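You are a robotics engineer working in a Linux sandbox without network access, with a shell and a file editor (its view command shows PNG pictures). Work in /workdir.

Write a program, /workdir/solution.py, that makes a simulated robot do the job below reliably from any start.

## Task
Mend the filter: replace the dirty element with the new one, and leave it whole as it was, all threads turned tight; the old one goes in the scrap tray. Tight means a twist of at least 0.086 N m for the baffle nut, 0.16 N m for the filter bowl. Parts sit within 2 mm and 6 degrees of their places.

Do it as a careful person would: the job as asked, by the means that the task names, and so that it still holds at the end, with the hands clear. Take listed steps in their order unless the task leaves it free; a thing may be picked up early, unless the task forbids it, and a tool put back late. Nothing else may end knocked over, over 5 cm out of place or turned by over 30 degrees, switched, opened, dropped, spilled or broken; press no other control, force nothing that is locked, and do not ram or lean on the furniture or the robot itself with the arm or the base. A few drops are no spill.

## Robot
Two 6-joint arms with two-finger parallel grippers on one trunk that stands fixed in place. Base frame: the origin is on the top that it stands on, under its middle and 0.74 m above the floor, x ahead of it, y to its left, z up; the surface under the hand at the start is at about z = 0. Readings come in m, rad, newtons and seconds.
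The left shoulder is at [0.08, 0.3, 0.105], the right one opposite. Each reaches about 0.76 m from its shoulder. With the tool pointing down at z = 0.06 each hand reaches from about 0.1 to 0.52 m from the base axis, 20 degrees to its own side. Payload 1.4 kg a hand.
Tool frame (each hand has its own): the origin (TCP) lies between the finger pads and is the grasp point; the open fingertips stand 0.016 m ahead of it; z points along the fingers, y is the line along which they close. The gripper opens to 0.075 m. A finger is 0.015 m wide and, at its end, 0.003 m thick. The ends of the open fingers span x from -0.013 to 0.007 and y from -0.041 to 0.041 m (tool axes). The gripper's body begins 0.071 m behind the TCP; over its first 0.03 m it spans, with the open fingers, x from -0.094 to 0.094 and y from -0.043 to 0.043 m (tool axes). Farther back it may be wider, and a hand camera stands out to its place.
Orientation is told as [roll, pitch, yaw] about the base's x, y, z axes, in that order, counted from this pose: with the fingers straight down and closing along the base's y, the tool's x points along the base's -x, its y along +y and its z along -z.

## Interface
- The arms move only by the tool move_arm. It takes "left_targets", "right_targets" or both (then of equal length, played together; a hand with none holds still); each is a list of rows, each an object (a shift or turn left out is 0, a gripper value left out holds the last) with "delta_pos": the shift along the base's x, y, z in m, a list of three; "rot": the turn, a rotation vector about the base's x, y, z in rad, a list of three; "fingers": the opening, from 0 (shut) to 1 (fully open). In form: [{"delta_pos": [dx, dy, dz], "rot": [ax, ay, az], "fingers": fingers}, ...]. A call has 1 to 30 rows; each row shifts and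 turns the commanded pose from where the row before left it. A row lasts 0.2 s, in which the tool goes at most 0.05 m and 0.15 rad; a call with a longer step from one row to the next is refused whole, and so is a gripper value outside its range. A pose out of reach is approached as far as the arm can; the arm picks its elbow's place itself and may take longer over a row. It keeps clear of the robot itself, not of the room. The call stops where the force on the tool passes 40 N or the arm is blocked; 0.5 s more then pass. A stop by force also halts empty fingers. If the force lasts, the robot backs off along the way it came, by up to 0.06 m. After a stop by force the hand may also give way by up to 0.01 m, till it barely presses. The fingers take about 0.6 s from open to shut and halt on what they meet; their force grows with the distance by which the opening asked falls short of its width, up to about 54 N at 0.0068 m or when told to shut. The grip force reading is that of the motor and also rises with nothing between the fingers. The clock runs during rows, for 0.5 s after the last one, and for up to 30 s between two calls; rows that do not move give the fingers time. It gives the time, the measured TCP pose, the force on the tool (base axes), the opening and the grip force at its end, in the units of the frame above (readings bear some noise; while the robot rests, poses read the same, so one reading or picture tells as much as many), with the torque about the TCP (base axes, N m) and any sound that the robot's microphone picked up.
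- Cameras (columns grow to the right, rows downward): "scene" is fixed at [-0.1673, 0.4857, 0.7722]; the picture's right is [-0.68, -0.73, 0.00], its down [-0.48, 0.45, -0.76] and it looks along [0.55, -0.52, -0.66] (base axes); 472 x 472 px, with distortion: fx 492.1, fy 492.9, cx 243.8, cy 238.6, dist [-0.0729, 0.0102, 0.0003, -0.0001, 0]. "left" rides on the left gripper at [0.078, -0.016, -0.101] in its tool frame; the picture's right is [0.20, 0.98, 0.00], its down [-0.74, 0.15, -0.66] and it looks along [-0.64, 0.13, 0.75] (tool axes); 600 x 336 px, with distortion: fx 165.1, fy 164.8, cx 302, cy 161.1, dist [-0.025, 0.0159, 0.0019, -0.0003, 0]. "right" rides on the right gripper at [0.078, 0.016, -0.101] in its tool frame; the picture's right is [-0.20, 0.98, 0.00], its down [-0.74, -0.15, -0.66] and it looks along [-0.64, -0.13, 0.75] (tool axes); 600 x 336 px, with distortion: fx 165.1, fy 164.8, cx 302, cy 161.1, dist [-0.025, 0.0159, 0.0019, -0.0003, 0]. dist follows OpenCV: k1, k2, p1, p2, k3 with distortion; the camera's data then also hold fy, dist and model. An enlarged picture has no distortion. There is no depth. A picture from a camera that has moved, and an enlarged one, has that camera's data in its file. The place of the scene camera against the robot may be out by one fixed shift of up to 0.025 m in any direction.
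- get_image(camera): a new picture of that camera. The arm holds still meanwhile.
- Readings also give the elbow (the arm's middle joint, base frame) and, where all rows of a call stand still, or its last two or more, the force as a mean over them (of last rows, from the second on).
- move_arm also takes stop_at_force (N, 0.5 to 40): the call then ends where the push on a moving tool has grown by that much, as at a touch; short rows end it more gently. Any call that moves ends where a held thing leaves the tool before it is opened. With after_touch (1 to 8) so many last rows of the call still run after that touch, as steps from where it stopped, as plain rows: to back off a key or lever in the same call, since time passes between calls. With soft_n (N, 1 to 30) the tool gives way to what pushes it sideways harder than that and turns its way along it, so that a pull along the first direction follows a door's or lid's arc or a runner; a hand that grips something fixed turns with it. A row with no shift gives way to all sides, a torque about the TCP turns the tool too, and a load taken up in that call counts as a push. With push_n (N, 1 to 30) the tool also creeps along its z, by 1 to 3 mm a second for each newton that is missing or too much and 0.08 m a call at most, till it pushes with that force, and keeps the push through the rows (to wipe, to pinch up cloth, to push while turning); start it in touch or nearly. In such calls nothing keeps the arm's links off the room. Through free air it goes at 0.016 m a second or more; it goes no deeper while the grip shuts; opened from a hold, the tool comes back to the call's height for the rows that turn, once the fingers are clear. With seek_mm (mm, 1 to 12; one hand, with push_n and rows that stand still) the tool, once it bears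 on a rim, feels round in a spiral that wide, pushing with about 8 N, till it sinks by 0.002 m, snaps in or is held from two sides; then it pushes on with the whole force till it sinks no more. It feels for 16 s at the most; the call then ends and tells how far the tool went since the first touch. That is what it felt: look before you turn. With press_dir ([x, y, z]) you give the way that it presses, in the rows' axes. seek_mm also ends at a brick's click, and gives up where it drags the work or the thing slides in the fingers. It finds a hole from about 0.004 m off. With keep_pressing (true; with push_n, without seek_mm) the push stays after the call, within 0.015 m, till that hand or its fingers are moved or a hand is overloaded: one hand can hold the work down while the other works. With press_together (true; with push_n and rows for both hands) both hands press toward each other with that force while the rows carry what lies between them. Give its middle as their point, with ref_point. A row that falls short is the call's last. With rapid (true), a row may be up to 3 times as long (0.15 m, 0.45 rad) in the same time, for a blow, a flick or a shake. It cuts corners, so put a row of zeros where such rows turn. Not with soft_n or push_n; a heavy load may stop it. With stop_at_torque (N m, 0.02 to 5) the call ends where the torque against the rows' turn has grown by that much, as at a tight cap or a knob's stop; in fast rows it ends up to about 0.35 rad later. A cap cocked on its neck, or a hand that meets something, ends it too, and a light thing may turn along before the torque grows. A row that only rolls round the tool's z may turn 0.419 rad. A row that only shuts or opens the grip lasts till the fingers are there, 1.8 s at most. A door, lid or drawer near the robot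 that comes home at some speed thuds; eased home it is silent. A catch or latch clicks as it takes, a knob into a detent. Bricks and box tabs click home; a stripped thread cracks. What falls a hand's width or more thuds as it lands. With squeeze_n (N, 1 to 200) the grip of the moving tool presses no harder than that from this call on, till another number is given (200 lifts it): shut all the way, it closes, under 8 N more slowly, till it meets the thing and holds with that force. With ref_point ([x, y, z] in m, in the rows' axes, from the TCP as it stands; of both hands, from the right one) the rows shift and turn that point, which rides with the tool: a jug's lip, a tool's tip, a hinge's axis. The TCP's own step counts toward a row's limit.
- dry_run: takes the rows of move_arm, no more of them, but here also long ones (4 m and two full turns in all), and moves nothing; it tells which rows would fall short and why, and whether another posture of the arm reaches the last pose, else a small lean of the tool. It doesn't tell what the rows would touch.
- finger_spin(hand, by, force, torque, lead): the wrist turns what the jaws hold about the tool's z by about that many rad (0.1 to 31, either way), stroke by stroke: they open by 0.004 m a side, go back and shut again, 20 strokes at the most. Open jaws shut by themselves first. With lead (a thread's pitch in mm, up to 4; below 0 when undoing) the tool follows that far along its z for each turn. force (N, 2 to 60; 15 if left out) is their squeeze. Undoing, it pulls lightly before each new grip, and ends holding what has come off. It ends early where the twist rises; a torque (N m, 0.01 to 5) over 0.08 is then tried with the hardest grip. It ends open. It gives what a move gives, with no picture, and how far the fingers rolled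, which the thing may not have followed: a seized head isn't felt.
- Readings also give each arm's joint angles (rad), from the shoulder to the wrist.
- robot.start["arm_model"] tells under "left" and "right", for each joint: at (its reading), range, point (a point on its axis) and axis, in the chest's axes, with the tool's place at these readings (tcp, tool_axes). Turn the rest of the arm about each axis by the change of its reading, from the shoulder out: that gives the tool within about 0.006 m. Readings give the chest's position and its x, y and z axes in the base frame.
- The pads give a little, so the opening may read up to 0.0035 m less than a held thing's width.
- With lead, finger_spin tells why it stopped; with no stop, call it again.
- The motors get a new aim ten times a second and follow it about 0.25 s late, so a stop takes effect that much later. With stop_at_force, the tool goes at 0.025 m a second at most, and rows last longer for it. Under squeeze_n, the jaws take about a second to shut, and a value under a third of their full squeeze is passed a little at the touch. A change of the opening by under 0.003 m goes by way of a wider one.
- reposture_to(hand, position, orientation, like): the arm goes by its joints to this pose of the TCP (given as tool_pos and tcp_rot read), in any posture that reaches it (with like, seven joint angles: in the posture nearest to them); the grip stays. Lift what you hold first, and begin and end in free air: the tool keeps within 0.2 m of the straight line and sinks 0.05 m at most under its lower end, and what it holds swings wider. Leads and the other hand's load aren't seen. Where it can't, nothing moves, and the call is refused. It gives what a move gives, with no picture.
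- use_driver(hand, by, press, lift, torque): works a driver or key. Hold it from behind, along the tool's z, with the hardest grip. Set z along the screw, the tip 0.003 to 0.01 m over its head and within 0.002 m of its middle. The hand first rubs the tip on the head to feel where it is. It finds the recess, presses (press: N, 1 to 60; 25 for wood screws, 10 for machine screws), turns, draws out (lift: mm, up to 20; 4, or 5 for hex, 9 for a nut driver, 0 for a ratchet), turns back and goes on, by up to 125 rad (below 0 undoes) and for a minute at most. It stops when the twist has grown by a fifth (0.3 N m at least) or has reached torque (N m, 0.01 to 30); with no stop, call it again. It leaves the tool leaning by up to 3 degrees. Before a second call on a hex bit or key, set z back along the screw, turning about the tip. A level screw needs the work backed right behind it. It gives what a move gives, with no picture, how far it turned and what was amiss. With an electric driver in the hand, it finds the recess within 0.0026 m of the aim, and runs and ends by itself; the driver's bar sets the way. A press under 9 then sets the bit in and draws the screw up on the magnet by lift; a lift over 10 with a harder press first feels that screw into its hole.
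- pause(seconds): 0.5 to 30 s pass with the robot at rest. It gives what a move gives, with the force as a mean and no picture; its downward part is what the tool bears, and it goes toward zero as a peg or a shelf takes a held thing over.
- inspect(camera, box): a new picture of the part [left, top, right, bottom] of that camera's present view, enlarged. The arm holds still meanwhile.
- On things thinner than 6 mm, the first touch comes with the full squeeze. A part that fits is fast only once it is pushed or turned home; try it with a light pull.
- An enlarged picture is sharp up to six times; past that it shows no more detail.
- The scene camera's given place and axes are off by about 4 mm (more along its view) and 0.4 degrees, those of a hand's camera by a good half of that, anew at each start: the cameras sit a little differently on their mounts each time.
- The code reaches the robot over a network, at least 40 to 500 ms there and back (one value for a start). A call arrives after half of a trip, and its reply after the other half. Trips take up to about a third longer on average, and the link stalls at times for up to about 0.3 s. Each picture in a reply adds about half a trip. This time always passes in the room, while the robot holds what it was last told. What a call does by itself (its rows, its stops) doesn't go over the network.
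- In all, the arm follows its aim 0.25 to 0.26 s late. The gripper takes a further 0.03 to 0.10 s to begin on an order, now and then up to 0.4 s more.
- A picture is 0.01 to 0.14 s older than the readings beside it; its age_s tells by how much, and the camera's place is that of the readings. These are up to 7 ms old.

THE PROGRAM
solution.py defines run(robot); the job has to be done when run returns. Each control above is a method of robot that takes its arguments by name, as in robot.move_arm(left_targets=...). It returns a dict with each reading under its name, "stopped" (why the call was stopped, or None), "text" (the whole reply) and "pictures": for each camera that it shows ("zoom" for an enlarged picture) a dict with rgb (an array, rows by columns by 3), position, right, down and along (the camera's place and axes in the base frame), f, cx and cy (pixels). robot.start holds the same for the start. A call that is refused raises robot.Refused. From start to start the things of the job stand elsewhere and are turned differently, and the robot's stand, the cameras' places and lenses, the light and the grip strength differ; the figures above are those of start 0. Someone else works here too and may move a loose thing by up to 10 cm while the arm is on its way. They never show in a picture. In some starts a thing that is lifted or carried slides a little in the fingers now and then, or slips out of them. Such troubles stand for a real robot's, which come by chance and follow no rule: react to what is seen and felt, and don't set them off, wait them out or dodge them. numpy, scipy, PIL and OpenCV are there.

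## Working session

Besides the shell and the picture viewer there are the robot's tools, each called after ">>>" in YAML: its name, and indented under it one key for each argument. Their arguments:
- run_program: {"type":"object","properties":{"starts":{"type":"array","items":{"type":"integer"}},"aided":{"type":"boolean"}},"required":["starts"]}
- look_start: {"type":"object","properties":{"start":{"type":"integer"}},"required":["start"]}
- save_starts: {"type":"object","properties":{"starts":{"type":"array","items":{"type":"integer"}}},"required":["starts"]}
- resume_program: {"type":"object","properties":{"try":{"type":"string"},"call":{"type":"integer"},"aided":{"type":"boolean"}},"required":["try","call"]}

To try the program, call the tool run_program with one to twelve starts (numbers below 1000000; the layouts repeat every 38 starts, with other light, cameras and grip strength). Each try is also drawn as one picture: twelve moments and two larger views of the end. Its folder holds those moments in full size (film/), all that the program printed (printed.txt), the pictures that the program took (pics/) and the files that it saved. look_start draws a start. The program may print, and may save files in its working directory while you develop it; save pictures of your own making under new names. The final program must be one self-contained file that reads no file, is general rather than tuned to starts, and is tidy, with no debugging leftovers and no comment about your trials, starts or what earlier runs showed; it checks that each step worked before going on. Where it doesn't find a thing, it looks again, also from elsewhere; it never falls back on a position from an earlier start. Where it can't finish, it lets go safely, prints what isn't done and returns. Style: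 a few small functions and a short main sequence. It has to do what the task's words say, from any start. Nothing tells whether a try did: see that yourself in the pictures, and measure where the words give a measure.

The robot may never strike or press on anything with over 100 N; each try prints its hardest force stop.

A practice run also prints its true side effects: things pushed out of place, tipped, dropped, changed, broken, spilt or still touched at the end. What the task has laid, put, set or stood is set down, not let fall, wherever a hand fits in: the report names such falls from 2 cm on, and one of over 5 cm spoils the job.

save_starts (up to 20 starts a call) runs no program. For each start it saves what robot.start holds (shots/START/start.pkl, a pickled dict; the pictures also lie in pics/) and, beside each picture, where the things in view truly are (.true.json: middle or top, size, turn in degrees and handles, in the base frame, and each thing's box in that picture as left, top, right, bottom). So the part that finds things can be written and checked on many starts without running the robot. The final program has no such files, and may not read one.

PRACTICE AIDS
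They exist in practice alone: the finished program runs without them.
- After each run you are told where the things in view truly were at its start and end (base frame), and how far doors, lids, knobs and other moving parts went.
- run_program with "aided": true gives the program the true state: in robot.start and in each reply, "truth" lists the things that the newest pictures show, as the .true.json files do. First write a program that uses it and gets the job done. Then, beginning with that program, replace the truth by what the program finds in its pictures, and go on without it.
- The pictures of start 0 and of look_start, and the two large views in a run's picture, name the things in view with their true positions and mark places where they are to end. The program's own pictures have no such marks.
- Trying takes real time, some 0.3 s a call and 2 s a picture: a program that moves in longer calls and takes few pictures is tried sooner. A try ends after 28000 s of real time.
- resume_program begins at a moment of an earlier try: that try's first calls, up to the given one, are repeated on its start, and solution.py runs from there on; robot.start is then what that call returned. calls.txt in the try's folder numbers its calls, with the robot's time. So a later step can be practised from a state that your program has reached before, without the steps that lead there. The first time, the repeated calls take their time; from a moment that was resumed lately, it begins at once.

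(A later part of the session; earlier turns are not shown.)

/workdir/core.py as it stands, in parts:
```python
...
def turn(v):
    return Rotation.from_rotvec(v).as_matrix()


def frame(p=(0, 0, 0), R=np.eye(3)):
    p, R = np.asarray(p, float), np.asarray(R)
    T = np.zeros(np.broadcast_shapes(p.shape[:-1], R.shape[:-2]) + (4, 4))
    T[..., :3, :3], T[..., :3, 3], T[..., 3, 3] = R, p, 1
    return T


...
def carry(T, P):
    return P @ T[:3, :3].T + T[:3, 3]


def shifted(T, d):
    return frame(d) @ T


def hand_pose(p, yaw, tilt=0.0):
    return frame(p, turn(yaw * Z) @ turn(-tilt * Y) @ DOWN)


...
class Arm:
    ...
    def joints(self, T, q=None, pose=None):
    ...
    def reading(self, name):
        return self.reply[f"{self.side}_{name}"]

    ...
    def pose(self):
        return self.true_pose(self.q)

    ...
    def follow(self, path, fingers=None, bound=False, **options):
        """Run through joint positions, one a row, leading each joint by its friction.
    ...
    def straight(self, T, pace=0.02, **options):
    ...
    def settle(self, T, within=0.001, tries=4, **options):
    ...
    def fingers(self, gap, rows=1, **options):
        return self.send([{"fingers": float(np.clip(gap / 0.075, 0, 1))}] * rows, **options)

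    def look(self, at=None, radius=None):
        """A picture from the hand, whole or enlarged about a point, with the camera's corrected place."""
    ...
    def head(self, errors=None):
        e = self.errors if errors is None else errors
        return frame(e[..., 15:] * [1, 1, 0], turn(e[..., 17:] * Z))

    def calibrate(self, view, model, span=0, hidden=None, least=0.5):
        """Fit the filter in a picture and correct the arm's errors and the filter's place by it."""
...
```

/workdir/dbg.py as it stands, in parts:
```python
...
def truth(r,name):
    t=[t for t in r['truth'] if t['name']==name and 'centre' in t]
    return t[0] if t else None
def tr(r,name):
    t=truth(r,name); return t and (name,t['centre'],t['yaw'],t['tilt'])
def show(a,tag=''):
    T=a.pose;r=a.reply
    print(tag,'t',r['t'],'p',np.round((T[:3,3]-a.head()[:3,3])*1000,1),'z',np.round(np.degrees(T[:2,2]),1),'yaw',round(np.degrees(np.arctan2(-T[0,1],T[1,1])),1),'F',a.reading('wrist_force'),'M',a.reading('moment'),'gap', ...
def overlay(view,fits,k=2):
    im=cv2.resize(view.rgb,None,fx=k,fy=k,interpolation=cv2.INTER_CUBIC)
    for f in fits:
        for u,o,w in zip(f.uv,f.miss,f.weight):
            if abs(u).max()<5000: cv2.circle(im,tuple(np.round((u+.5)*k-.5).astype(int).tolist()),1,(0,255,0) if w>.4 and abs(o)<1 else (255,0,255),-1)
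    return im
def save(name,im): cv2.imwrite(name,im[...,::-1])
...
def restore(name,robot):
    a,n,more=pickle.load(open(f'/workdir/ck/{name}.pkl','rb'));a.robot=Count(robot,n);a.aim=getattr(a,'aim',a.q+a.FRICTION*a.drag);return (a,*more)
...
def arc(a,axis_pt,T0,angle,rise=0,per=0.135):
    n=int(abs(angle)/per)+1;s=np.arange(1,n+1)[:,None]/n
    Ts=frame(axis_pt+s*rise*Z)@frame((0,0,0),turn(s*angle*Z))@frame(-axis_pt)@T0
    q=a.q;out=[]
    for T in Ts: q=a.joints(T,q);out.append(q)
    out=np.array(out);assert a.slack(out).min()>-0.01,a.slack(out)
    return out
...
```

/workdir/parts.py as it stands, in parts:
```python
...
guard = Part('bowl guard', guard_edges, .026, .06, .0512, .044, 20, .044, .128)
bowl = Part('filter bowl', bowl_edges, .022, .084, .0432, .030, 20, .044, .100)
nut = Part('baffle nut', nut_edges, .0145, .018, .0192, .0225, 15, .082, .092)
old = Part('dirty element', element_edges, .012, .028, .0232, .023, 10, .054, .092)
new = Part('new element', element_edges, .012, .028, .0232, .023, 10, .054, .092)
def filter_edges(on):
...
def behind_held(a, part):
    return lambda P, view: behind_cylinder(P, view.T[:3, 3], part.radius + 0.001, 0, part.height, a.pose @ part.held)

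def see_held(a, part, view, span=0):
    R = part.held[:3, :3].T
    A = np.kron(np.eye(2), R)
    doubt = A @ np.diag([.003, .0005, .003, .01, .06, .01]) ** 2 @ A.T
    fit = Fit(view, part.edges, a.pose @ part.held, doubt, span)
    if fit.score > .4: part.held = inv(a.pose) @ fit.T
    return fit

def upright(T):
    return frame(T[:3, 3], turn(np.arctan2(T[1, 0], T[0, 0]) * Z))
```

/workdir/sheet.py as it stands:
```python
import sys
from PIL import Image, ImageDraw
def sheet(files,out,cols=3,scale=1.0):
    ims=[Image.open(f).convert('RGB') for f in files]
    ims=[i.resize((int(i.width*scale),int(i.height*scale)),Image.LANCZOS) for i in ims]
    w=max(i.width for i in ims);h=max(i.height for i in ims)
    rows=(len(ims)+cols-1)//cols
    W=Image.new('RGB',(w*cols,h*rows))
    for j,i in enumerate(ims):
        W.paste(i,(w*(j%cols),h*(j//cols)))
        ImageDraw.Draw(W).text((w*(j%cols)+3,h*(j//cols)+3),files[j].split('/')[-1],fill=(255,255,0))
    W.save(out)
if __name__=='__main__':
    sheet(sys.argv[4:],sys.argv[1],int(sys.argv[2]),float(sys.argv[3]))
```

View /workdir/pics/s.png

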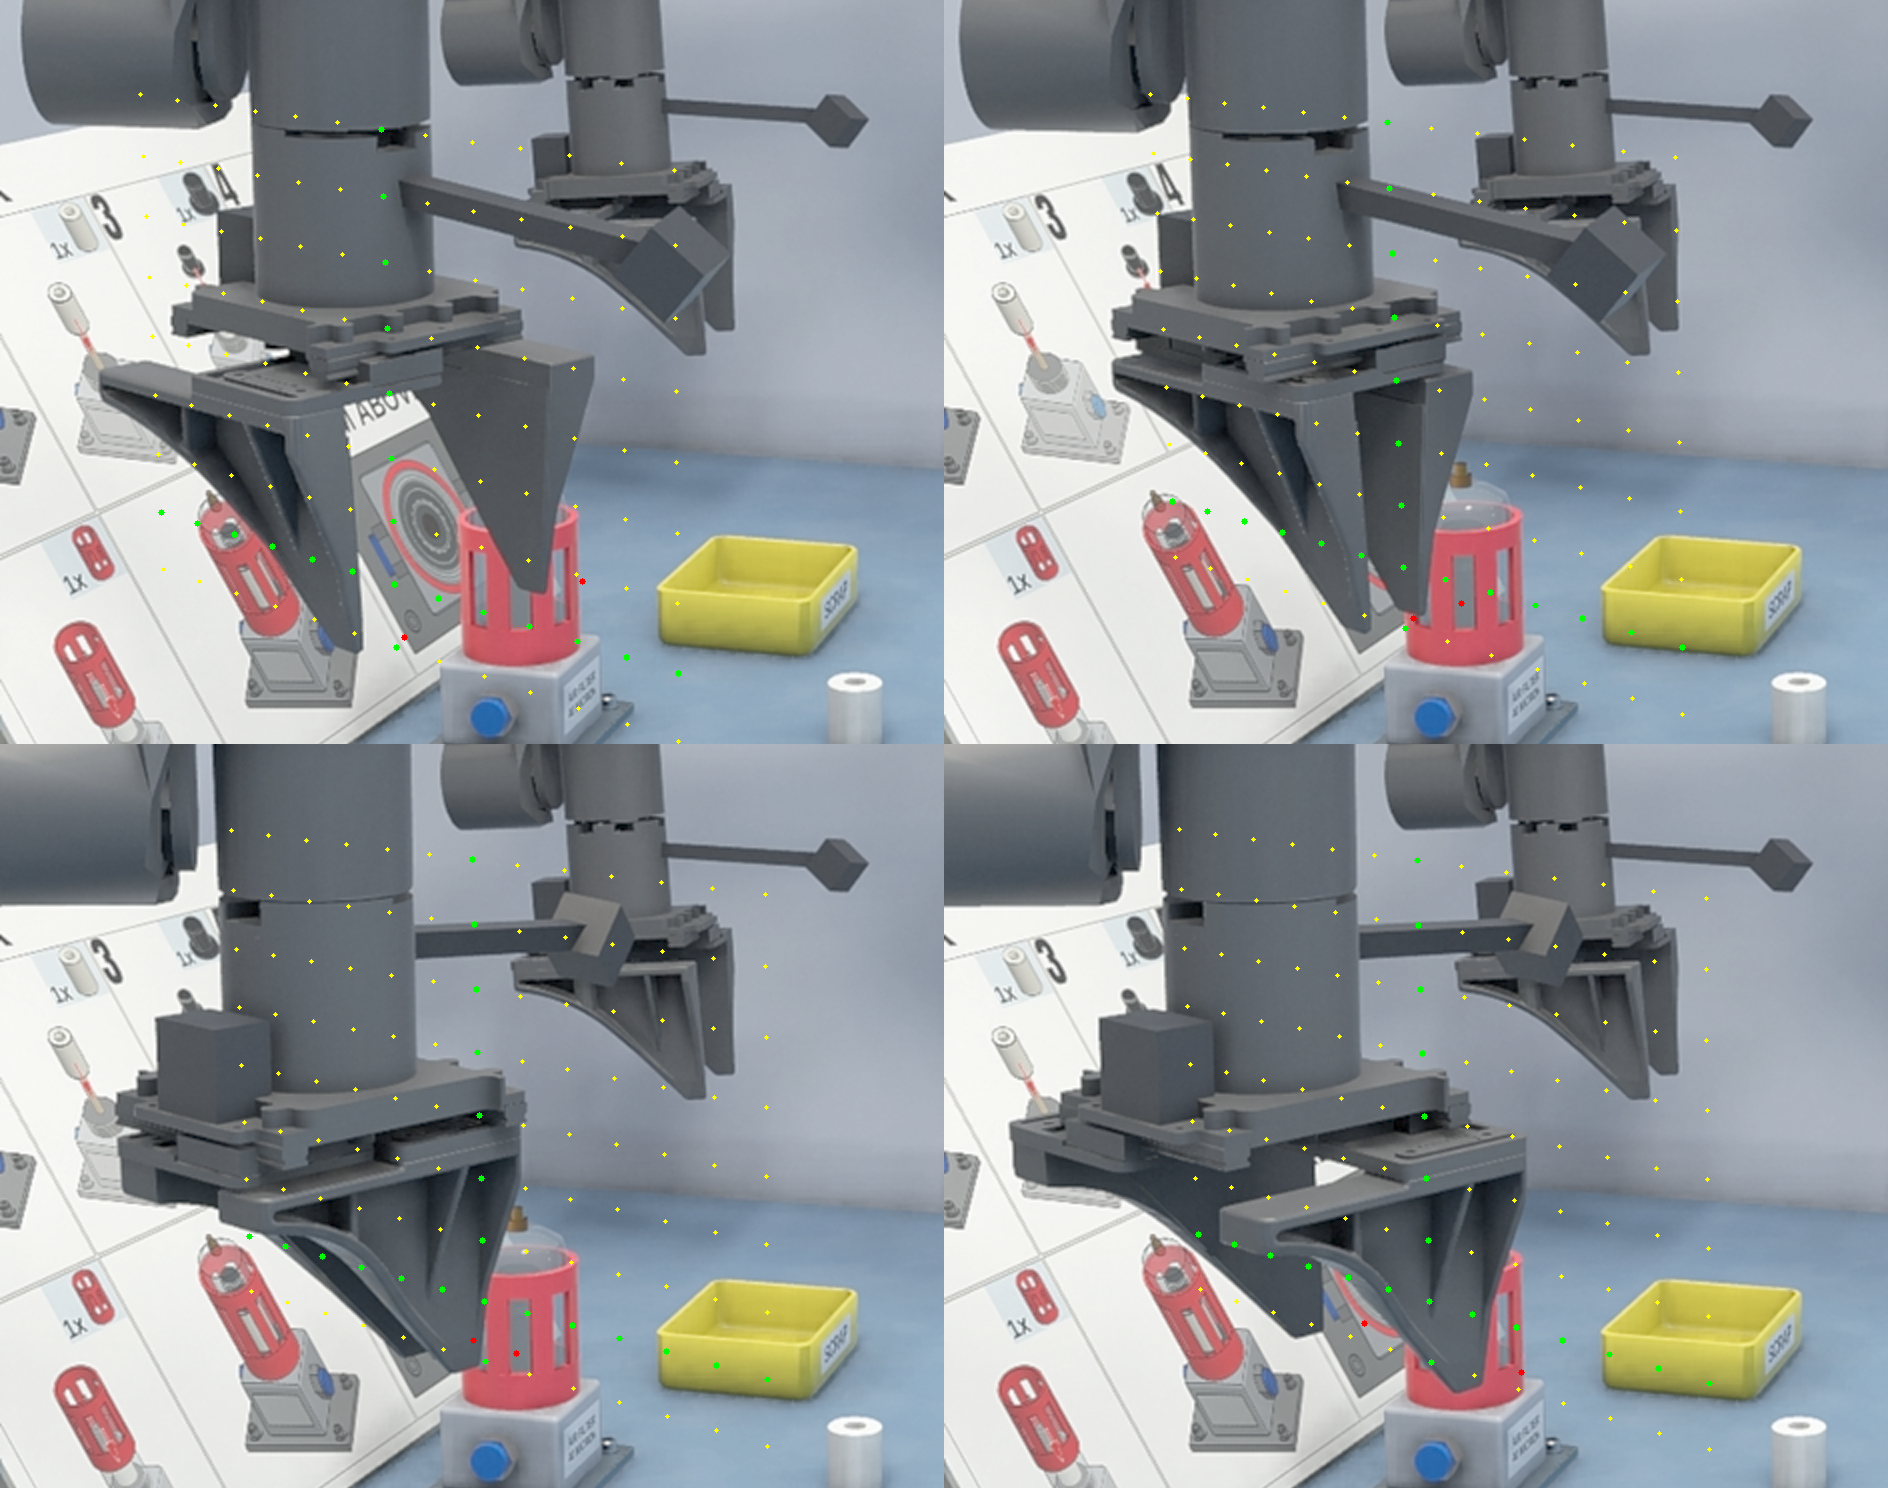

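```bash
cd /workdir && cat > solution.py <<'EOF'
import sys; sys.path.insert(0,'/workdir')
from parts import *
N=[0];O=np.zeros(3)
def pic(tag,v,fits):
    N[0]+=1;save(f'o{N[0]:02d}_{tag}.png',overlay(v,fits));print(tag,[(round(float(f.score),2),(f.x[:3]*1000).round(1).tolist(),np.degrees(f.x[3:5]).round(1).tolist()) for f in fits])
    assert min(f.score for f in fits)>.3
def run(robot):
    a,az,u=restore('nutoff31',robot)
    def grasp(part,T,yaw,tilt=0): return frame(T[:3,3],turn(yaw*Z))@hand_pose([-0.000 if part is nut else -0.002,0,part.grip],0,tilt)
    def where(part,p,yaw):
        R=(a.pose@part.held);R0=R[:3,:3];fix=turn(np.cross(R0[:,2],Z))@R0
        T=frame(p,fix)@inv(part.held);y=np.arctan2(-T[0,1],T[1,1])
        return frame(p,turn((yaw-y)*Z)@fix)@inv(part.held)
    def over(T,z): return frame([T[0,3],T[1,3],z],T[:3,:3])
    def pick(part,yaw,tilt=0,up=.15):
        G=grasp(part,part.T,yaw,tilt)
        a.straight(over(G,up));a.straight(shifted(G,min(part.height+.03-part.grip+.01,up-G[2,3])*Z),fingers=1.)
        v=a.look(carry(part.T,Z*part.height/2),.06);f=Fit(v,part.edges,part.T,[.006,.006,.004,.01,.01,1e-4],span=40);pic('find',v,[f]);part.T=upright(f.T)
        G=grasp(part,part.T,yaw,tilt);a.settle(shifted(G,.01*Z),tries=1);a.settle(G,pace=.005,tries=2)
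        a.fingers(0,squeeze_n=part.squeeze);show(a,'gripped');part.held=inv(a.pose)@part.T
        v=a.look(carry(part.T,Z*part.height/2),part.height/2+.025);pic('held',v,[see_held(a,part,v,15)])
    def put(part,p,yaw):
        T=where(part,np.array(p),yaw);a.straight(over(T,a.pose[2,3]));a.straight(shifted(T,.012*Z));a.straight(shifted(T,-.004*Z),pace=.004,bound=True);show(a,'put')
        part.T=upright(a.pose@part.held);print('foot',part.T[:3,3]);a.fingers(part.width+.016);a.straight(shifted(a.pose,.05*Z))
        v=a.look(carry(part.T,Z*part.height/2),.05);f=Fit(v,part.edges,part.T,[.006,.006,.004,.01,.01,1e-4],span=20);pic('stands',v,[f]);part.T=upright(f.T);print(tr(a.reply,part.name))
    def err(part): return ((a.pose@part.held)[:3,3]-a.head()[:3,3])*1000
    def measure(part,on):
        F=a.head()[:3,3];v=a.look(F+(.05 if part in (nut,new) else .07)*Z,.06 if part in (nut,new) else .085)
        f=a.calibrate(v,filter_edges(on),hidden=behind_held(a,part),least=.4);g=see_held(a,part,v);pic('align',v,[f,g]);print('   err',err(part).round(2),'tilt',np.degrees((a.pose@part.held)[:2,2]).round(1),tr(a.reply,part.name))
    def goto(part,z,off,yaw,tries=3,**k):
        for _ in range(tries):
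            if _ and np.hypot(*e[:2])<.6: break
            a.straight(where(part,a.head()[:3,3]+z*Z+off,yaw),**k);e=err(part)-1000*np.array(off);print('   moved',e.round(2),'F',a.reading('wrist_force'),*a.reply['text'].split('\n')[-1:] if 'ound' in a.reply['text'] else '')
    def probe(part,on,yaw,top,depth,offs,good):
        for o in offs:
            off=np.array([0,o/1000,0]);goto(part,top+.003,off,yaw,tries=1);measure(part,on);goto(part,top+.003,off,yaw,tries=2)
            goto(part,top-depth,off,yaw,tries=1,pace=.003,bound=True);measure(part,on);print('PROBE',part.name,o,err(part).round(2))
            if err(part)[2]<1000*good: return
    def at(yaw,z,x=0): return frame(a.head()[:3,3],turn((az+yaw)*Z))@hand_pose([x,0,z],0)
    def start(part,on,top):
        for i in range(3):
            F=a.head()[:3,3];T=shifted(a.pose,-.004*Z)
            a.follow(arc(a,F,T,-3.8,-.001),bound=True);show(a,'started');z0=a.pose[2,3]
            a.straight(shifted(a.pose,.007*Z),pace=.004,bound=True);show(a,'pull');a.look(F+.08*Z,.05);print(tr(a.reply,part.name))
            if a.pose[2,3]-z0<.004: return z0
            goto(part,top+.003,O,az-1.9,tries=1);a.follow(arc(a,F,a.pose,3.8));probe(part,on,az+1.9,top,.008,[0],0)
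        assert 0
    def drive(part,z,low,pitch,n,sq,x):
        F=a.head()[:3,3]
        for i in range(n+1):
            a.straight(at(-1.9,z,x),fingers=min(1,(part.width+.025)/.075));a.follow(arc(a,F,at(-1.9,z,x),3.8,per=.4),rapid=True);a.settle(at(1.9,z,x),tries=1)
            if i==n: return z
            a.fingers(0,squeeze_n=sq)
            a.follow(arc(a,F,at(1.9,z,x),-3.8,-.6*pitch,per=.4),rapid=True,bound=True);show(a,'in');a.look(F+.08*Z,.04);print(tr(a.reply,part.name))
            z=max(z-.6*pitch,low)
    def tighten(part,z,x,sqs):
        y=1.9;F=a.head()[:3,3]
        for sq in sqs:
            a.fingers(0 if sq else part.width+.02,squeeze_n=sq or 4);a.follow(arc(a,F,at(y,z,x),-.45,per=.09),bound=True);y-=.45;show(a,f'squeeze {sq}');a.look(F+.08*Z,.04);print(tr(a.reply,part.name))
            a.straight(a.pose,fingers=(part.width+.015)/.075)
        a.fingers(.07)
    F=a.head()[:3,3]
    nut.held=frame([0,0,.0235],DOWN);v=a.look(carry(a.pose,.015*Z),.035);pic('nut',v,[see_held(a,nut,v,25)])
    put(nut,[.24,-.31,0],az-1.3)
    old.T=a.head()@frame(old.seat*Z);a.straight(over(a.pose,.135));pick(old,az,up=.135)
    a.straight(shifted(a.pose,.048*Z),pace=.008);show(a,'old up')
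    put(old,[.285,-.39,.004],az-.5);a.straight(over(a.pose,.12))
    new.T=frame([.247,-.231,0]);pick(new,az+.5,tilt=.3,up=.135);a.straight(over(a.pose,.125))
    goto(new,.1,O,az,tries=1);probe(new,[],az,.092,.009,[0,0,0],.087)
    goto(new,.051,O,az,tries=1,pace=.005,bound=True);show(a,'seated');a.fingers(.04);a.straight(over(a.pose,.135))
    pick(nut,az-1.3,up=.135);a.straight(over(a.pose,.125));goto(nut,.1,O,az-1.3,tries=1)
    a.follow(arc(a,a.head()[:3,3],a.pose,3.2))
    probe(nut,[new],az+1.9,.093,.009,[3,2,1,0],0)
    start(nut,[new],.093)
    z=drive(nut,.1115,.1045,.00125,10,5,0)
    tighten(nut,z,0,(0,4,6,8,12,16,20))
    a.straight(over(a.pose,.155))
    bowl.T=frame([.253,-.120,0]);pick(bowl,az+.5,up=.155);a.straight(over(a.pose,.15))
    goto(bowl,.108,O,az+.5,tries=1);a.follow(arc(a,a.head()[:3,3],a.pose,1.4));measure(bowl,[new,nut]);goto(bowl,.106,O,az+1.9,tries=1)
    probe(bowl,[new,nut],az+1.9,.055,.011,[3,2,1,0],.051)
    start(bowl,[new,nut],.055)
    z=drive(bowl,.08,.077,.0025,4,3,-.002)
    tighten(bowl,z,-.002,(0,3,4,6,8,11,15))
    a.straight(over(a.pose,.16));a.straight(hand_pose([.3,-.2,.19],az+.3,.3))
    guard.T=frame([.351,-.142,0]);pick(guard,az+.3,.3,up=.19);a.straight(over(a.pose,.185))
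    goto(guard,.136,O,az+.3,tries=1);measure(guard,[bowl]);goto(guard,.125,O,az+.3,tries=2);measure(guard,[bowl])
    for z in (.1,.07,.055,.048,.044,.04,.036,.030):
        goto(guard,z,O,az+.3,tries=1,pace=.005,bound=True);show(a,'guard')
    measure(guard,[bowl]);a.fingers(.075);a.straight(over(a.pose,.18));a.look(F+.06*Z,.07);print(tr(a.reply,guard.name))
EOF
sed -i 's/.0432, .030, 20/.0432, .034, 20/' parts.py
```

```text
(no output)
```

>>> resume_program:
  try: "013_start31"
  call: 164
  aided: true

```text
start 31: the program ran to its end; ended at 867 s after 291 calls; force stops 0; side effects: none; picture: runs/016_start31/film.png
truly, at the start (base frame, m): new element middle [0.244, -0.233, 0.014], turned -7.0 degrees; baffle nut middle [0.318, -0.275, 0.091], turned -90.0 degrees; filter bowl middle [0.318, -0.275, 0.086], turned -90.0 degrees; bowl guard middle [0.318, -0.275, 0.074], turned -90.0 degrees; dirty element middle [0.318, -0.275, 0.068], turned -90.0 degrees; scrap tray top [0.282, -0.392, 0.004], turned 56.0 degrees; air filter leaflet middle [0.502, -0.246, 0.133], turned -78.0 degrees; buzzer middle [0.368, 0.16, 0.014], turned 90.0 degrees; signal tower leaflet middle [0.587, 0.285, 0.133], turned -90.0 degrees; red lens middle [0.248, 0.18, 0.029], turned 90.0 degrees; scrap tray middle [0.282, -0.392, 0.015], turned -124.0 degrees; green lens middle [0.278, 0.095, 0.029], turned 90.0 degrees
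truly, at the end (base frame, m): new element middle [0.318, -0.275, 0.068], turned -36.0 degrees; baffle nut middle [0.318, -0.275, 0.091], turned 22.0 degrees; filter bowl middle [0.318, -0.275, 0.086], turned -58.0 degrees; bowl guard middle [0.318, -0.275, 0.074], turned -90.0 degrees; dirty element middle [0.282, -0.39, 0.018], turned -119.0 degrees; scrap tray top [0.282, -0.392, 0.004], turned 56.0 degrees; buzzer middle [0.368, 0.16, 0.014], turned 90.0 degrees; signal tower leaflet middle [0.587, 0.285, 0.133], turned -90.0 degrees; air filter leaflet middle [0.502, -0.246, 0.133], turned -78.0 degrees; red lens middle [0.248, 0.18, 0.029], turned 90.0 degrees; scrap tray middle [0.282, -0.392, 0.015], turned -124.0 degrees; green lens middle [0.278, 0.095, 0.029], turned 90.0 degrees
0.26, 0.28] gap 0.0436 13.0 
('filter bowl', [0.318, -0.275, 0.086], -58.0, 0)
squeeze 15 t 821.4 p [-3.   5.4 76.6] z [-0.7  0.8] yaw -64.1 F [2.9, 1.6, 1.8] M [0.2, -0.15, 0.32] gap 0.0436 14.0 
('filter bowl', [0.318, -0.275, 0.086], -58.0, 0)
find [(0.84, [0.2, 2.4, 2.1], [0.1, 0.5])]
gripped t 841.3 p [ 26.7 131.9  42.9] z [15.4  6.6] yaw 22.8 F [0.3, -0.4, -0.1] M [0.03, -0.02, -0.03] gap 0.0514 17.4 
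held [(0.64, [-1.0, 0.0, 0.8], [-0.1, 0.0])]
   moved [ -3.35   1.05 135.17] F [2.9, 2.6, 1.5]
align [(0.59, [0.3, -1.5, 1.2], [-0.0, -0.0]), (0.66, [1.0, 0.3, -1.5], [-0.3, 0.0])]
   err [ -2.64   2.69 132.75] tilt [0.3 0.2] ('bowl guard', [0.315, -0.273, 0.163], -90.0, 1)
   moved [  1.19   0.89 127.52] F [1.3, 1.9, 1.9]
   moved [ -0.07  -0.09 124.67] F [2.1, 0.4, 3.8]
align [(0.59, [0.1, -0.5, 0.4], [-0.1, 0.0]), (0.72, [0.0, -0.0, -0.0], [-0.0, -0.2])]
   err [ -0.13   0.27 124.34] tilt [-0.1 -0. ] ('bowl guard', [0.317, -0.276, 0.156], -90.0, 1)
   moved [ 0.51 -1.14 99.42] F [4.9, 1.7, 3.4]
guard t 852.4 p [ -2.3  -2.8 140.8] z [15.4  7.2] yaw 22.8 F [4.9, 1.7, 3.4] M [0.03, 0.11, -0.07] gap 0.0514 17.0 
   moved [-0.24  0.89 69.53] F [1.7, -1.4, 3.3]
guard t 854.5 p [ -3.2  -0.7 110.9] z [15.6  7.2] yaw 22.8 F [1.7, -1.4, 3.3] M [0.02, 0.13, 0.05] gap 0.0514 16.9 
   moved [-0.43  0.81 52.84] F [0.0, 0.1, 2.7]
guard t 856.0 p [-3.2 -0.8 94.3] z [15.4  7.2] yaw 22.6 F [0.0, 0.1, 2.7] M [0.03, 0.1, 0.04] gap 0.0514 17.3 
   moved [-0.47  1.04 45.76] F [0.5, 0.0, 1.9]
guard t 857.2 p [-3.3 -0.7 87.2] z [15.4  7.3] yaw 22.7 F [0.5, 0.0, 1.9] M [0.04, 0.1, 0.01] gap 0.0514 17.4 
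   moved [-0.45  1.36 43.18] F [-0.4, -0.2, 4.5]
guard t 858.2 p [-3.3 -0.4 84.6] z [15.4  7.3] yaw 22.7 F [-0.4, -0.2, 4.5] M [0.07, 0.06, 0.01] gap 0.0514 17.7 
   moved [-0.25  1.42 42.66] F [1.4, 0.3, 7.0]
guard t 859.4 p [-3.1 -0.1 84.1] z [15.5  7.1] yaw 22.8 F [1.4, 0.3, 7.0] M [-0.37, 0.02, 0.01] gap 0.0514 17.2  heard: snap
   moved [ 0.08  0.97 42.28] F [1.3, 1.3, 10.8]
guard t 860.6 p [-3.  -0.5 83.7] z [15.8  7. ] yaw 22.6 F [1.3, 1.3, 10.8] M [-0.16, 0.09, 0.04] gap 0.0514 17.6 
   moved [ 0.26  0.94 41.91] F [-0.3, 1.0, 15.5]
guard t 862.2 p [-3.  -0.6 83.3] z [16.   7.1] yaw 22.6 F [-0.3, 1.0, 15.5] M [-0.1, 0.1, -0.04] gap 0.0514 17.7 
align [(0.56, [-1.5, -0.2, -0.5], [0.1, -0.1]), (0.61, [-0.7, -0.7, 0.7], [-0.5, 1.0])]
   err [ 0.94  0.46 43.23] tilt [0.2 0.3] ('bowl guard', [0.318, -0.275, 0.074], -90.0, 0)
('bowl guard', [0.318, -0.275, 0.074], -90.0, 0)
```

```bash
cd /workdir; sed -n '16,175p' runs/016_start31/printed.txt | cut -c1-170 | sed -E "s/ z \[[^]]*\]//; s/\[0.318, -0.275, /[..,/; s/ +/ /g" | grep -v '^align' 
```

```text
held [(0.58, [1.4, 0.8, -0.8], [-0.4, 0.8])]
 moved [-0.5 -0.68 97.64] F [0.8, 0.9, 1.2]
 moved [-0.3 0.8 95.4] F [3.2, 1.6, 1.9]
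 err [-0.78 0.48 96.61] tilt [-0.6 -0.2] ('new element', [0.317, -0.274, 0.11], -36.0, 1)
 moved [-0.37 -0.1 95.49] F [-2.6, 0.7, -2.6]
 moved [-0.36 -0.21 81.33] F [-0.6, -0.2, 0.5]
 err [ 0.46 -0.24 79.82] tilt [ 1.5 -0.1] ('new element', [0.317, -0.275, 0.095], -35.0, 1)
PROBE new element 0 [ 0.46 -0.24 79.82]
 moved [ 1.63 0.56 52.75] F [4.2, -1.2, 3.5]
seated t 436.4 p [-3.1 0.4 90.9] yaw 5.4 F [4.2, -1.2, 3.5] M [0.02, 0.12, 0.04] gap 0.0232 8.6 
find [(0.99, [0.3, 1.1, -0.7], [-0.1, -0.0])]
gripped t 454.4 p [-83.5 -36.1 22.5] yaw -68.9 F [-0.3, 0.1, 0.9] M [-0.02, 0.02, 0.0] gap 0.0192 13.2 
held [(0.74, [-0.1, 0.2, 0.9], [-0.1, 0.1])]
 moved [ 1.26 -0.33 96.33] F [-4.1, -0.8, -1.3]
 moved [-0.71 -0.45 94.32] F [1.6, 0.0, 1.9]
 err [-2.93 3.26 93.64] tilt [-0. -0.2] ('baffle nut', [0.316, -0.272, 0.104], 7.0, 1)
 moved [-1.23 0.42 96.54] F [-3.1, -0.3, -2.4]
 moved [ 1.35 0.15 97.36] F [-1.1, 0.0, -1.2]
 moved [ 0.67 0.31 88.65] F [2.1, 1.4, 9.4]
 err [ 0.48 3.67 88.87] tilt [-0. -0.5] ('baffle nut', [0.319, -0.271, 0.099], 8.0, 1)
PROBE baffle nut 3 [ 0.48 3.67 88.87]
 moved [-0.91 -0.09 95.5 ] F [0.0, 0.5, -0.1]
 err [-1.05 1.94 95.54] tilt [ 0.5 -0.7] ('baffle nut', [0.318, -0.273, 0.105], 8.0, 2)
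 moved [ 1.58 0.76 96.01] F [3.7, -1.1, 1.2]
 moved [-0. 0.64 96.35] F [1.3, -0.8, 1.2]
 moved [-0.92 -1.96 88.63] F [1.5, 3.0, 7.7]
 err [-0.79 0. 88.2 ] tilt [ 0.2 -0. ] ('baffle nut', [..,0.099], 5.0, 0)
PROBE baffle nut 2 [-0.79 0. 88.2 ]
 moved [-1.78 -1.78 91.66] F [-2.9, -0.1, -4.2]
 err [-1.62 -0.08 91.98] tilt [ 0.5 -0.2] ('baffle nut', [..,0.101], 6.0, 0)
 moved [ 0.79 0.77 98.92] F [-0.7, -1.4, -1.1]
 moved [ 1.87 0.32 97.29] F [1.8, -0.2, 2.1]
 moved [-0.63 -0.95 88.67] F [1.4, 1.2, 8.9]
 err [-0.9 0.16 88.34] tilt [ 0.1 -0.1] ('baffle nut', [..,0.099], 7.0, 0)
PROBE baffle nut 1 [-0.9 0.16 88.34]
 moved [-2. -0.63 89.14] F [-4.5, 0.0, -7.3]
 err [-1.37 0.06 89.35] tilt [0. 0.1] ('baffle nut', [..,0.099], 7.0, 0)
 moved [ -0.02 -0.22 101.5 ] F [-4.3, -0.4, -2.1]
 moved [ 0.05 1.12 88.7 ] F [-0.1, 0.5, 5.2]
 err [-0.88 0.29 88.26] tilt [ 0.4 -0.2] ('baffle nut', [..,0.099], 7.0, 0)
PROBE baffle nut 0 [-0.88 0.29 88.26]
started t 499.2 p [ 0.8 0.9 111. ] yaw -103.6 F [0.8, -0.8, 4.0] M [-0.01, 0.04, 0.07] gap 0.0192 14.0 
pull t 500.5 p [ 0.1 0.2 111.8] yaw -103.6 F [-2.9, 2.5, -10.5] M [0.02, 0.0, 0.05] gap 0.0192 12.9 
('baffle nut', [..,0.098], 150.0, 0)
in t 513.2 p [ 0.7 0.6 112.1] yaw -103.5 F [2.7, 0.2, 1.1] M [-0.05, -0.1, 0.07] gap 0.0196 5.5 
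('baffle nut', [..,0.097], -66.0, 0)
in t 525.4 p [ 1. 1.1 110.3] yaw -103.7 F [4.5, 0.1, 2.0] M [-0.07, 0.02, 0.11] gap 0.0196 6.3 
('baffle nut', [..,0.096], 77.0, 0)
in t 537.6 p [ 1.5 0.7 109.9] yaw -103.2 F [4.8, 0.2, 1.6] M [-0.05, -0.02, 0.08] gap 0.0196 6.6 
('baffle nut', [..,0.096], -140.0, 0)
in t 550.0 p [ 0.7 1.2 108.8] yaw -103.3 F [2.9, -0.8, -0.2] M [-0.06, -0.15, 0.07] gap 0.0192 6.0 
('baffle nut', [..,0.095], 2.0, 0)
in t 562.3 p [ 1.2 2.2 107.9] yaw -103.1 F [2.5, -0.2, 2.0] M [-0.01, 0.0, 0.06] gap 0.0196 7.0 
('baffle nut', [..,0.094], 146.0, 0)
in t 574.0 p [ 0.4 1.5 107.5] yaw -103.2 F [3.7, 0.3, 1.5] M [-0.04, -0.11, 0.08] gap 0.0194 8.8 
('baffle nut', [..,0.093], -72.0, 0)
in t 586.3 p [ 1. 0.4 106.2] yaw -103.4 F [4.8, 1.5, 0.6] M [-0.08, -0.09, 0.03] gap 0.0196 5.7 
('baffle nut', [..,0.093], 70.0, 0)
in t 598.8 p [ 1. -0.5 106.7] yaw -103.2 F [6.1, 0.2, 3.1] M [-0.06, -0.03, 0.07] gap 0.0194 5.7 
('baffle nut', [..,0.092], -146.0, 0)
in t 611.2 p [ 0.6 -1.2 105.4] yaw -103.3 F [3.6, 0.7, 1.0] M [-0.05, 0.04, 0.04] gap 0.0196 3.2 
('baffle nut', [..,0.091], 29.0, 0)
in t 622.8 p [ 0.3 -0.9 103.9] yaw -103.0 F [1.4, -1.4, 0.6] M [-0.05, -0.05, 0.1] gap 0.0196 6.1 
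('baffle nut', [..,0.091], 25.0, 0)
squeeze 0 t 632.4 p [ 1.5 1.2 104.5] yaw 88.5 F [-0.6, 0.6, -0.1] M [0.0, 0.05, 0.06] gap 0.0384 0.1 
('baffle nut', [..,0.091], 25.0, 0)
squeeze 4 t 638.8 p [ -2.3 -1.9 104.6] yaw 63.4 F [-5.1, -0.3, -0.4] M [-0.05, -0.15, 0.14] gap 0.0196 4.4 
('baffle nut', [..,0.091], 25.0, 0)
squeeze 6 t 644.6 p [ -1.8 0.2 105.8] yaw 36.9 F [-0.2, 1.1, 0.4] M [-0.06, 0.06, 0.05] gap 0.0196 4.5 
('baffle nut', [..,0.091], 25.0, 0)
squeeze 8 t 651.6 p [ -1.3 0.5 106.2] yaw 12.2 F [-4.1, 0.1, 0.0] M [0.07, 0.04, 0.12] gap 0.0196 9.8 
('baffle nut', [..,0.091], 25.0, 0)
squeeze 12 t 657.6 p [ 0.8 0.5 106.1] yaw -14.2 F [5.2, 0.0, 3.6] M [0.1, -0.05, 0.21] gap 0.0192 12.6 
('baffle nut', [..,0.091], 25.0, 0)
squeeze 16 t 664.4 p [ 1.5 -0.4 105. ] yaw -39.5 F [5.6, -0.4, 2.0] M [0.04, -0.01, 0.23] gap 0.0192 16.1 
('baffle nut', [..,0.091], 24.0, 0)
squeeze 20 t 670.0 p [ 0.4 0.3 105.9] yaw -64.6 F [3.9, 1.8, 3.3] M [0.0, -0.02, 0.24] gap 0.0192 18.9 
('baffle nut', [..,0.091], 22.0, 0)
find [(0.62, [-0.5, 3.0, 1.5], [0.7, -0.2])]
gripped t 686.7 p [-71.1 153.4 34.5] yaw 34.2 F [-0.6, -1.4, 0.4] M [0.0, 0.04, 0.0] gap 0.0434 18.3 
held [(0.75, [-0.9, -0.8, 0.4], [0.9, -0.2])]
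 moved [ 1.81 -3.68 107.59] F [-5.0, 0.1, -2.4]
 err [ 4.89 2.09 106.5 ] tilt [-1.2 0. ] ('filter bowl', [0.323, -0.272, 0.148], -58.0, 1)
 moved [ -2.71 -0.46 106.11] F [4.3, 2.6, 1.9]
 moved [ 1.6 -0.8 59.57] F [0.8, -0.7, 0.3]
 err [ 2.21 2.23 59.71] tilt [0. 0.1] ('filter bowl', [0.321, -0.271, 0.102], -58.0, 1)
 moved [-0.68 -1.1 56.98] F [3.6, -0.3, -0.5]
 moved [ 0.17 0.89 58.43] F [2.4, -0.6, -0.3]
 moved [ 0.26 0.95 53.13] F [0.8, 1.8, 10.4]
 err [ 0.54 3.55 53.35] tilt [-0.5 -0.1] ('filter bowl', [0.319, -0.27, 0.096], -58.0, 1)
PROBE filter bowl 3 [ 0.54 3.55 53.35]
 moved [-2.63 0.27 58.88] F [0.1, -0.7, -2.9]
 err [-2.77 2.77 59.06] tilt [0.1 0. ] ('filter bowl', [0.316, -0.271, 0.1], -58.0, 2)
 moved [ 1.34 0.43 56.71] F [-5.1, -0.5, -2.0]
 moved [ 1.31 0.15 58.92] F [-0.8, -0.2, -1.1]
 moved [ 0.61 -0.31 53.59] F [1.2, 2.1, 11.1]
 err [-0.09 0.51 53.92] tilt [-0.5 0.5] ('filter bowl', [0.319, -0.271, 0.095], -58.0, 1)
PROBE filter bowl 2 [-0.09 0.51 53.92]
 moved [-0.58 -3.53 55.49] F [-4.0, -0.5, -2.9]
 err [-0.37 -1.99 55.49] tilt [-0.2 -0.9] ('filter bowl', [0.32, -0.274, 0.096], -58.0, 0)
 moved [ 1.18 1.17 60.72] F [-3.0, -2.5, -2.8]
 moved [ 0.36 0.85 56.89] F [1.4, -1.1, 1.2]
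 moved [-1.56 -2.87 48.15] F [1.3, 1.2, 7.5]
 err [-0.71 -1.07 48.51] tilt [-0.1 -0.6] ('filter bowl', [..,0.089], -58.0, 0)
PROBE filter bowl 1 [-0.71 -1.07 48.51]
started t 724.9 p [ 0.8 -0.5 83.1] yaw -103.4 F [5.8, -2.3, 5.6] M [-0.05, 0.51, 0.12] gap 0.0434 18.5 
pull t 726.1 p [-0.2 -0.3 83.3] yaw -103.7 F [-2.4, -0.1, -9.6] M [0.18, 0.04, 0.02] gap 0.0434 18.6 
('filter bowl', [..,0.088], 84.0, 0)
in t 738.0 p [ 1.2 -1.8 78.5] yaw -103.4 F [5.3, -0.1, 2.6] M [-0.06, 0.04, 0.1] gap 0.0436 3.8 
('filter bowl', [..,0.087], -131.0, 0)
in t 749.8 p [ 1.3 -1.4 77.1] yaw -103.1 F [0.1, 0.9, -0.5] M [-0.1, -0.23, 0.13] gap 0.0436 5.4 
('filter bowl', [..,0.087], 17.0, 0)
in t 761.3 p [ 1. 0.2 75.8] yaw -102.2 F [-1.2, -1.1, 0.4] M [-0.04, -0.06, 0.28] gap 0.0438 5.2 
('filter bowl', [..,0.086], -58.0, 0)
in t 773.3 p [ 1.6 0.3 76.6] yaw -102.3 F [6.7, 0.8, 0.9] M [0.02, -0.01, 0.2] gap 0.044 5.3 
('filter bowl', [..,0.086], -58.0, 0)
squeeze 0 t 783.4 p [ 3.6 -0.5 77.6] yaw 88.5 F [-2.4, -0.4, 0.5] M [0.03, 0.0, 0.07] gap 0.0636 0.0 
('filter bowl', [..,0.086], -58.0, 0)
squeeze 3 t 790.0 p [-1.3 -1.7 77. ] yaw 63.8 F [-5.5, 1.1, -0.4] M [-0.02, -0.07, 0.16] gap 0.0438 3.6 
('filter bowl', [..,0.086], -58.0, 0)
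squeeze 4 t 795.8 p [-1.1 -1.6 76.6] yaw 38.0 F [-4.0, 0.1, -1.1] M [0.02, 0.05, 0.2] gap 0.0436 4.9 
('filter bowl', [..,0.086], -58.0, 0)
squeeze 6 t 802.2 p [-2.6 -1.4 77. ] yaw 11.9 F [-4.4, -0.6, 0.3] M [0.03, -0.07, 0.17] gap 0.0438 5.4 
('filter bowl', [..,0.086], -58.0, 0)
squeeze 8 t 808.6 p [-1.8 -0.5 77.4] yaw -13.3 F [3.8, -0.4, 3.2] M [0.12, 0.09, 0.26] gap 0.0438 7.6 
('filter bowl', [..,0.086], -58.0, 0)
squeeze 11 t 815.2 p [-5.8 3.7 76.2] yaw -38.5 F [6.7, 3.5, 0.7] M [-0.21, 0.26, 0.28] gap 0.0436 13.0 
('filter bowl', [..,0.086], -58.0, 0)
squeeze 15 t 821.4 p [-3. 5.4 76.6] yaw -64.1 F [2.9, 1.6, 1.8] M [0.2, -0.15, 0.32] gap 0.0436 14.0 
('filter bowl', [..,0.086], -58.0, 0)
find [(0.84, [0.2, 2.4, 2.1], [0.1, 0.5])]
gripped t 841.3 p [ 26.7 131.9 42.9] yaw 22.8 F [0.3, -0.4, -0.1] M [0.03, -0.02, -0.03] gap 0.0514 17.4 
held [(0.64, [-1.0, 0.0, 0.8], [-0.1, 0.0])]
 moved [ -3.35 1.05 135.17] F [2.9, 2.6, 1.5]
 err [ -2.64 2.69 132.75] tilt [0.3 0.2] ('bowl guard', [0.315, -0.273, 0.163], -90.0, 1)
 moved [ 1.19 0.89 127.52] F [1.3, 1.9, 1.9]
 moved [ -0.07 -0.09 124.67] F [2.1, 0.4, 3.8]
 err [ -0.13 0.27 124.34] tilt [-0.1 -0. ] ('bowl guard', [0.317, -0.276, 0.156], -90.0, 1)
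 moved [ 0.51 -1.14 99.42] F [4.9, 1.7, 3.4]
guard t 852.4 p [ -2.3 -2.8 140.8] yaw 22.8 F [4.9, 1.7, 3.4] M [0.03, 0.11, -0.07] gap 0.0514 17.0 
 moved [-0.24 0.89 69.53] F [1.7, -1.4, 3.3]
```

```bash
cd /workdir && ls runs/016_start31/o*.png | tr '\n' ' ' | sed 's#runs/016_start31/##g'; python sheet.py pics/s.png 3 0.55 $(ls runs/016_start31/o*align.png | tail -10 | head -9)
cat > solution.py <<'EOF'
import sys; sys.path.insert(0,'/workdir')
from parts import *
def run(robot):
    a,az,u=restore('bowloff31',robot)
    curve(a,az,nut,.1045,0)
def curve(a,az,part,z,x):
    F=a.head()[:3,3]
    def at(yaw,z): return frame(F,turn((az+yaw)*Z))@hand_pose([x,0,z],0)
    a.settle(at(0.3,z),tries=3,fingers=1.);a.fingers(0,squeeze_n=200);show(a)
    y=0.3;out=[]
    for d in [.025]*12+[.08]*4+[-.08]*4+[-.025]*24+[-.05]*12:
        y+=d;a.follow(np.array([a.joints(at(y,z))]),bound=True);a.look(F+.08*Z,.03);T=a.pose
        print(f"{np.degrees(y):.1f} {np.degrees(np.arctan2(-T[0,1],T[1,1])-az):.1f} {a.reading('moment')[2]} {truth(a.reply,part.name)['yaw']} {a.reading('finger_force'):.0f}",a.reply['text'].split('heard')[1:] or '',end=' | ')
    a.fingers(.075)
EOF
```

```text
o01_nut.png o02_stands.png o03_find.png o04_held.png o05_stands.png o06_find.png o07_held.png o08_align.png o09_align.png o10_find.png o11_held.png o12_align.png o13_align.png o14_align.png o15_align.png o16_align.png o17_align.png o18_align.png o19_align.png o20_find.png o21_held.png o22_align.png o23_align.png o24_align.png o25_align.png o26_align.png o27_align.png o28_align.png o29_find.png o30_held.png o31_align.png o32_align.png o33_align.png 
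```

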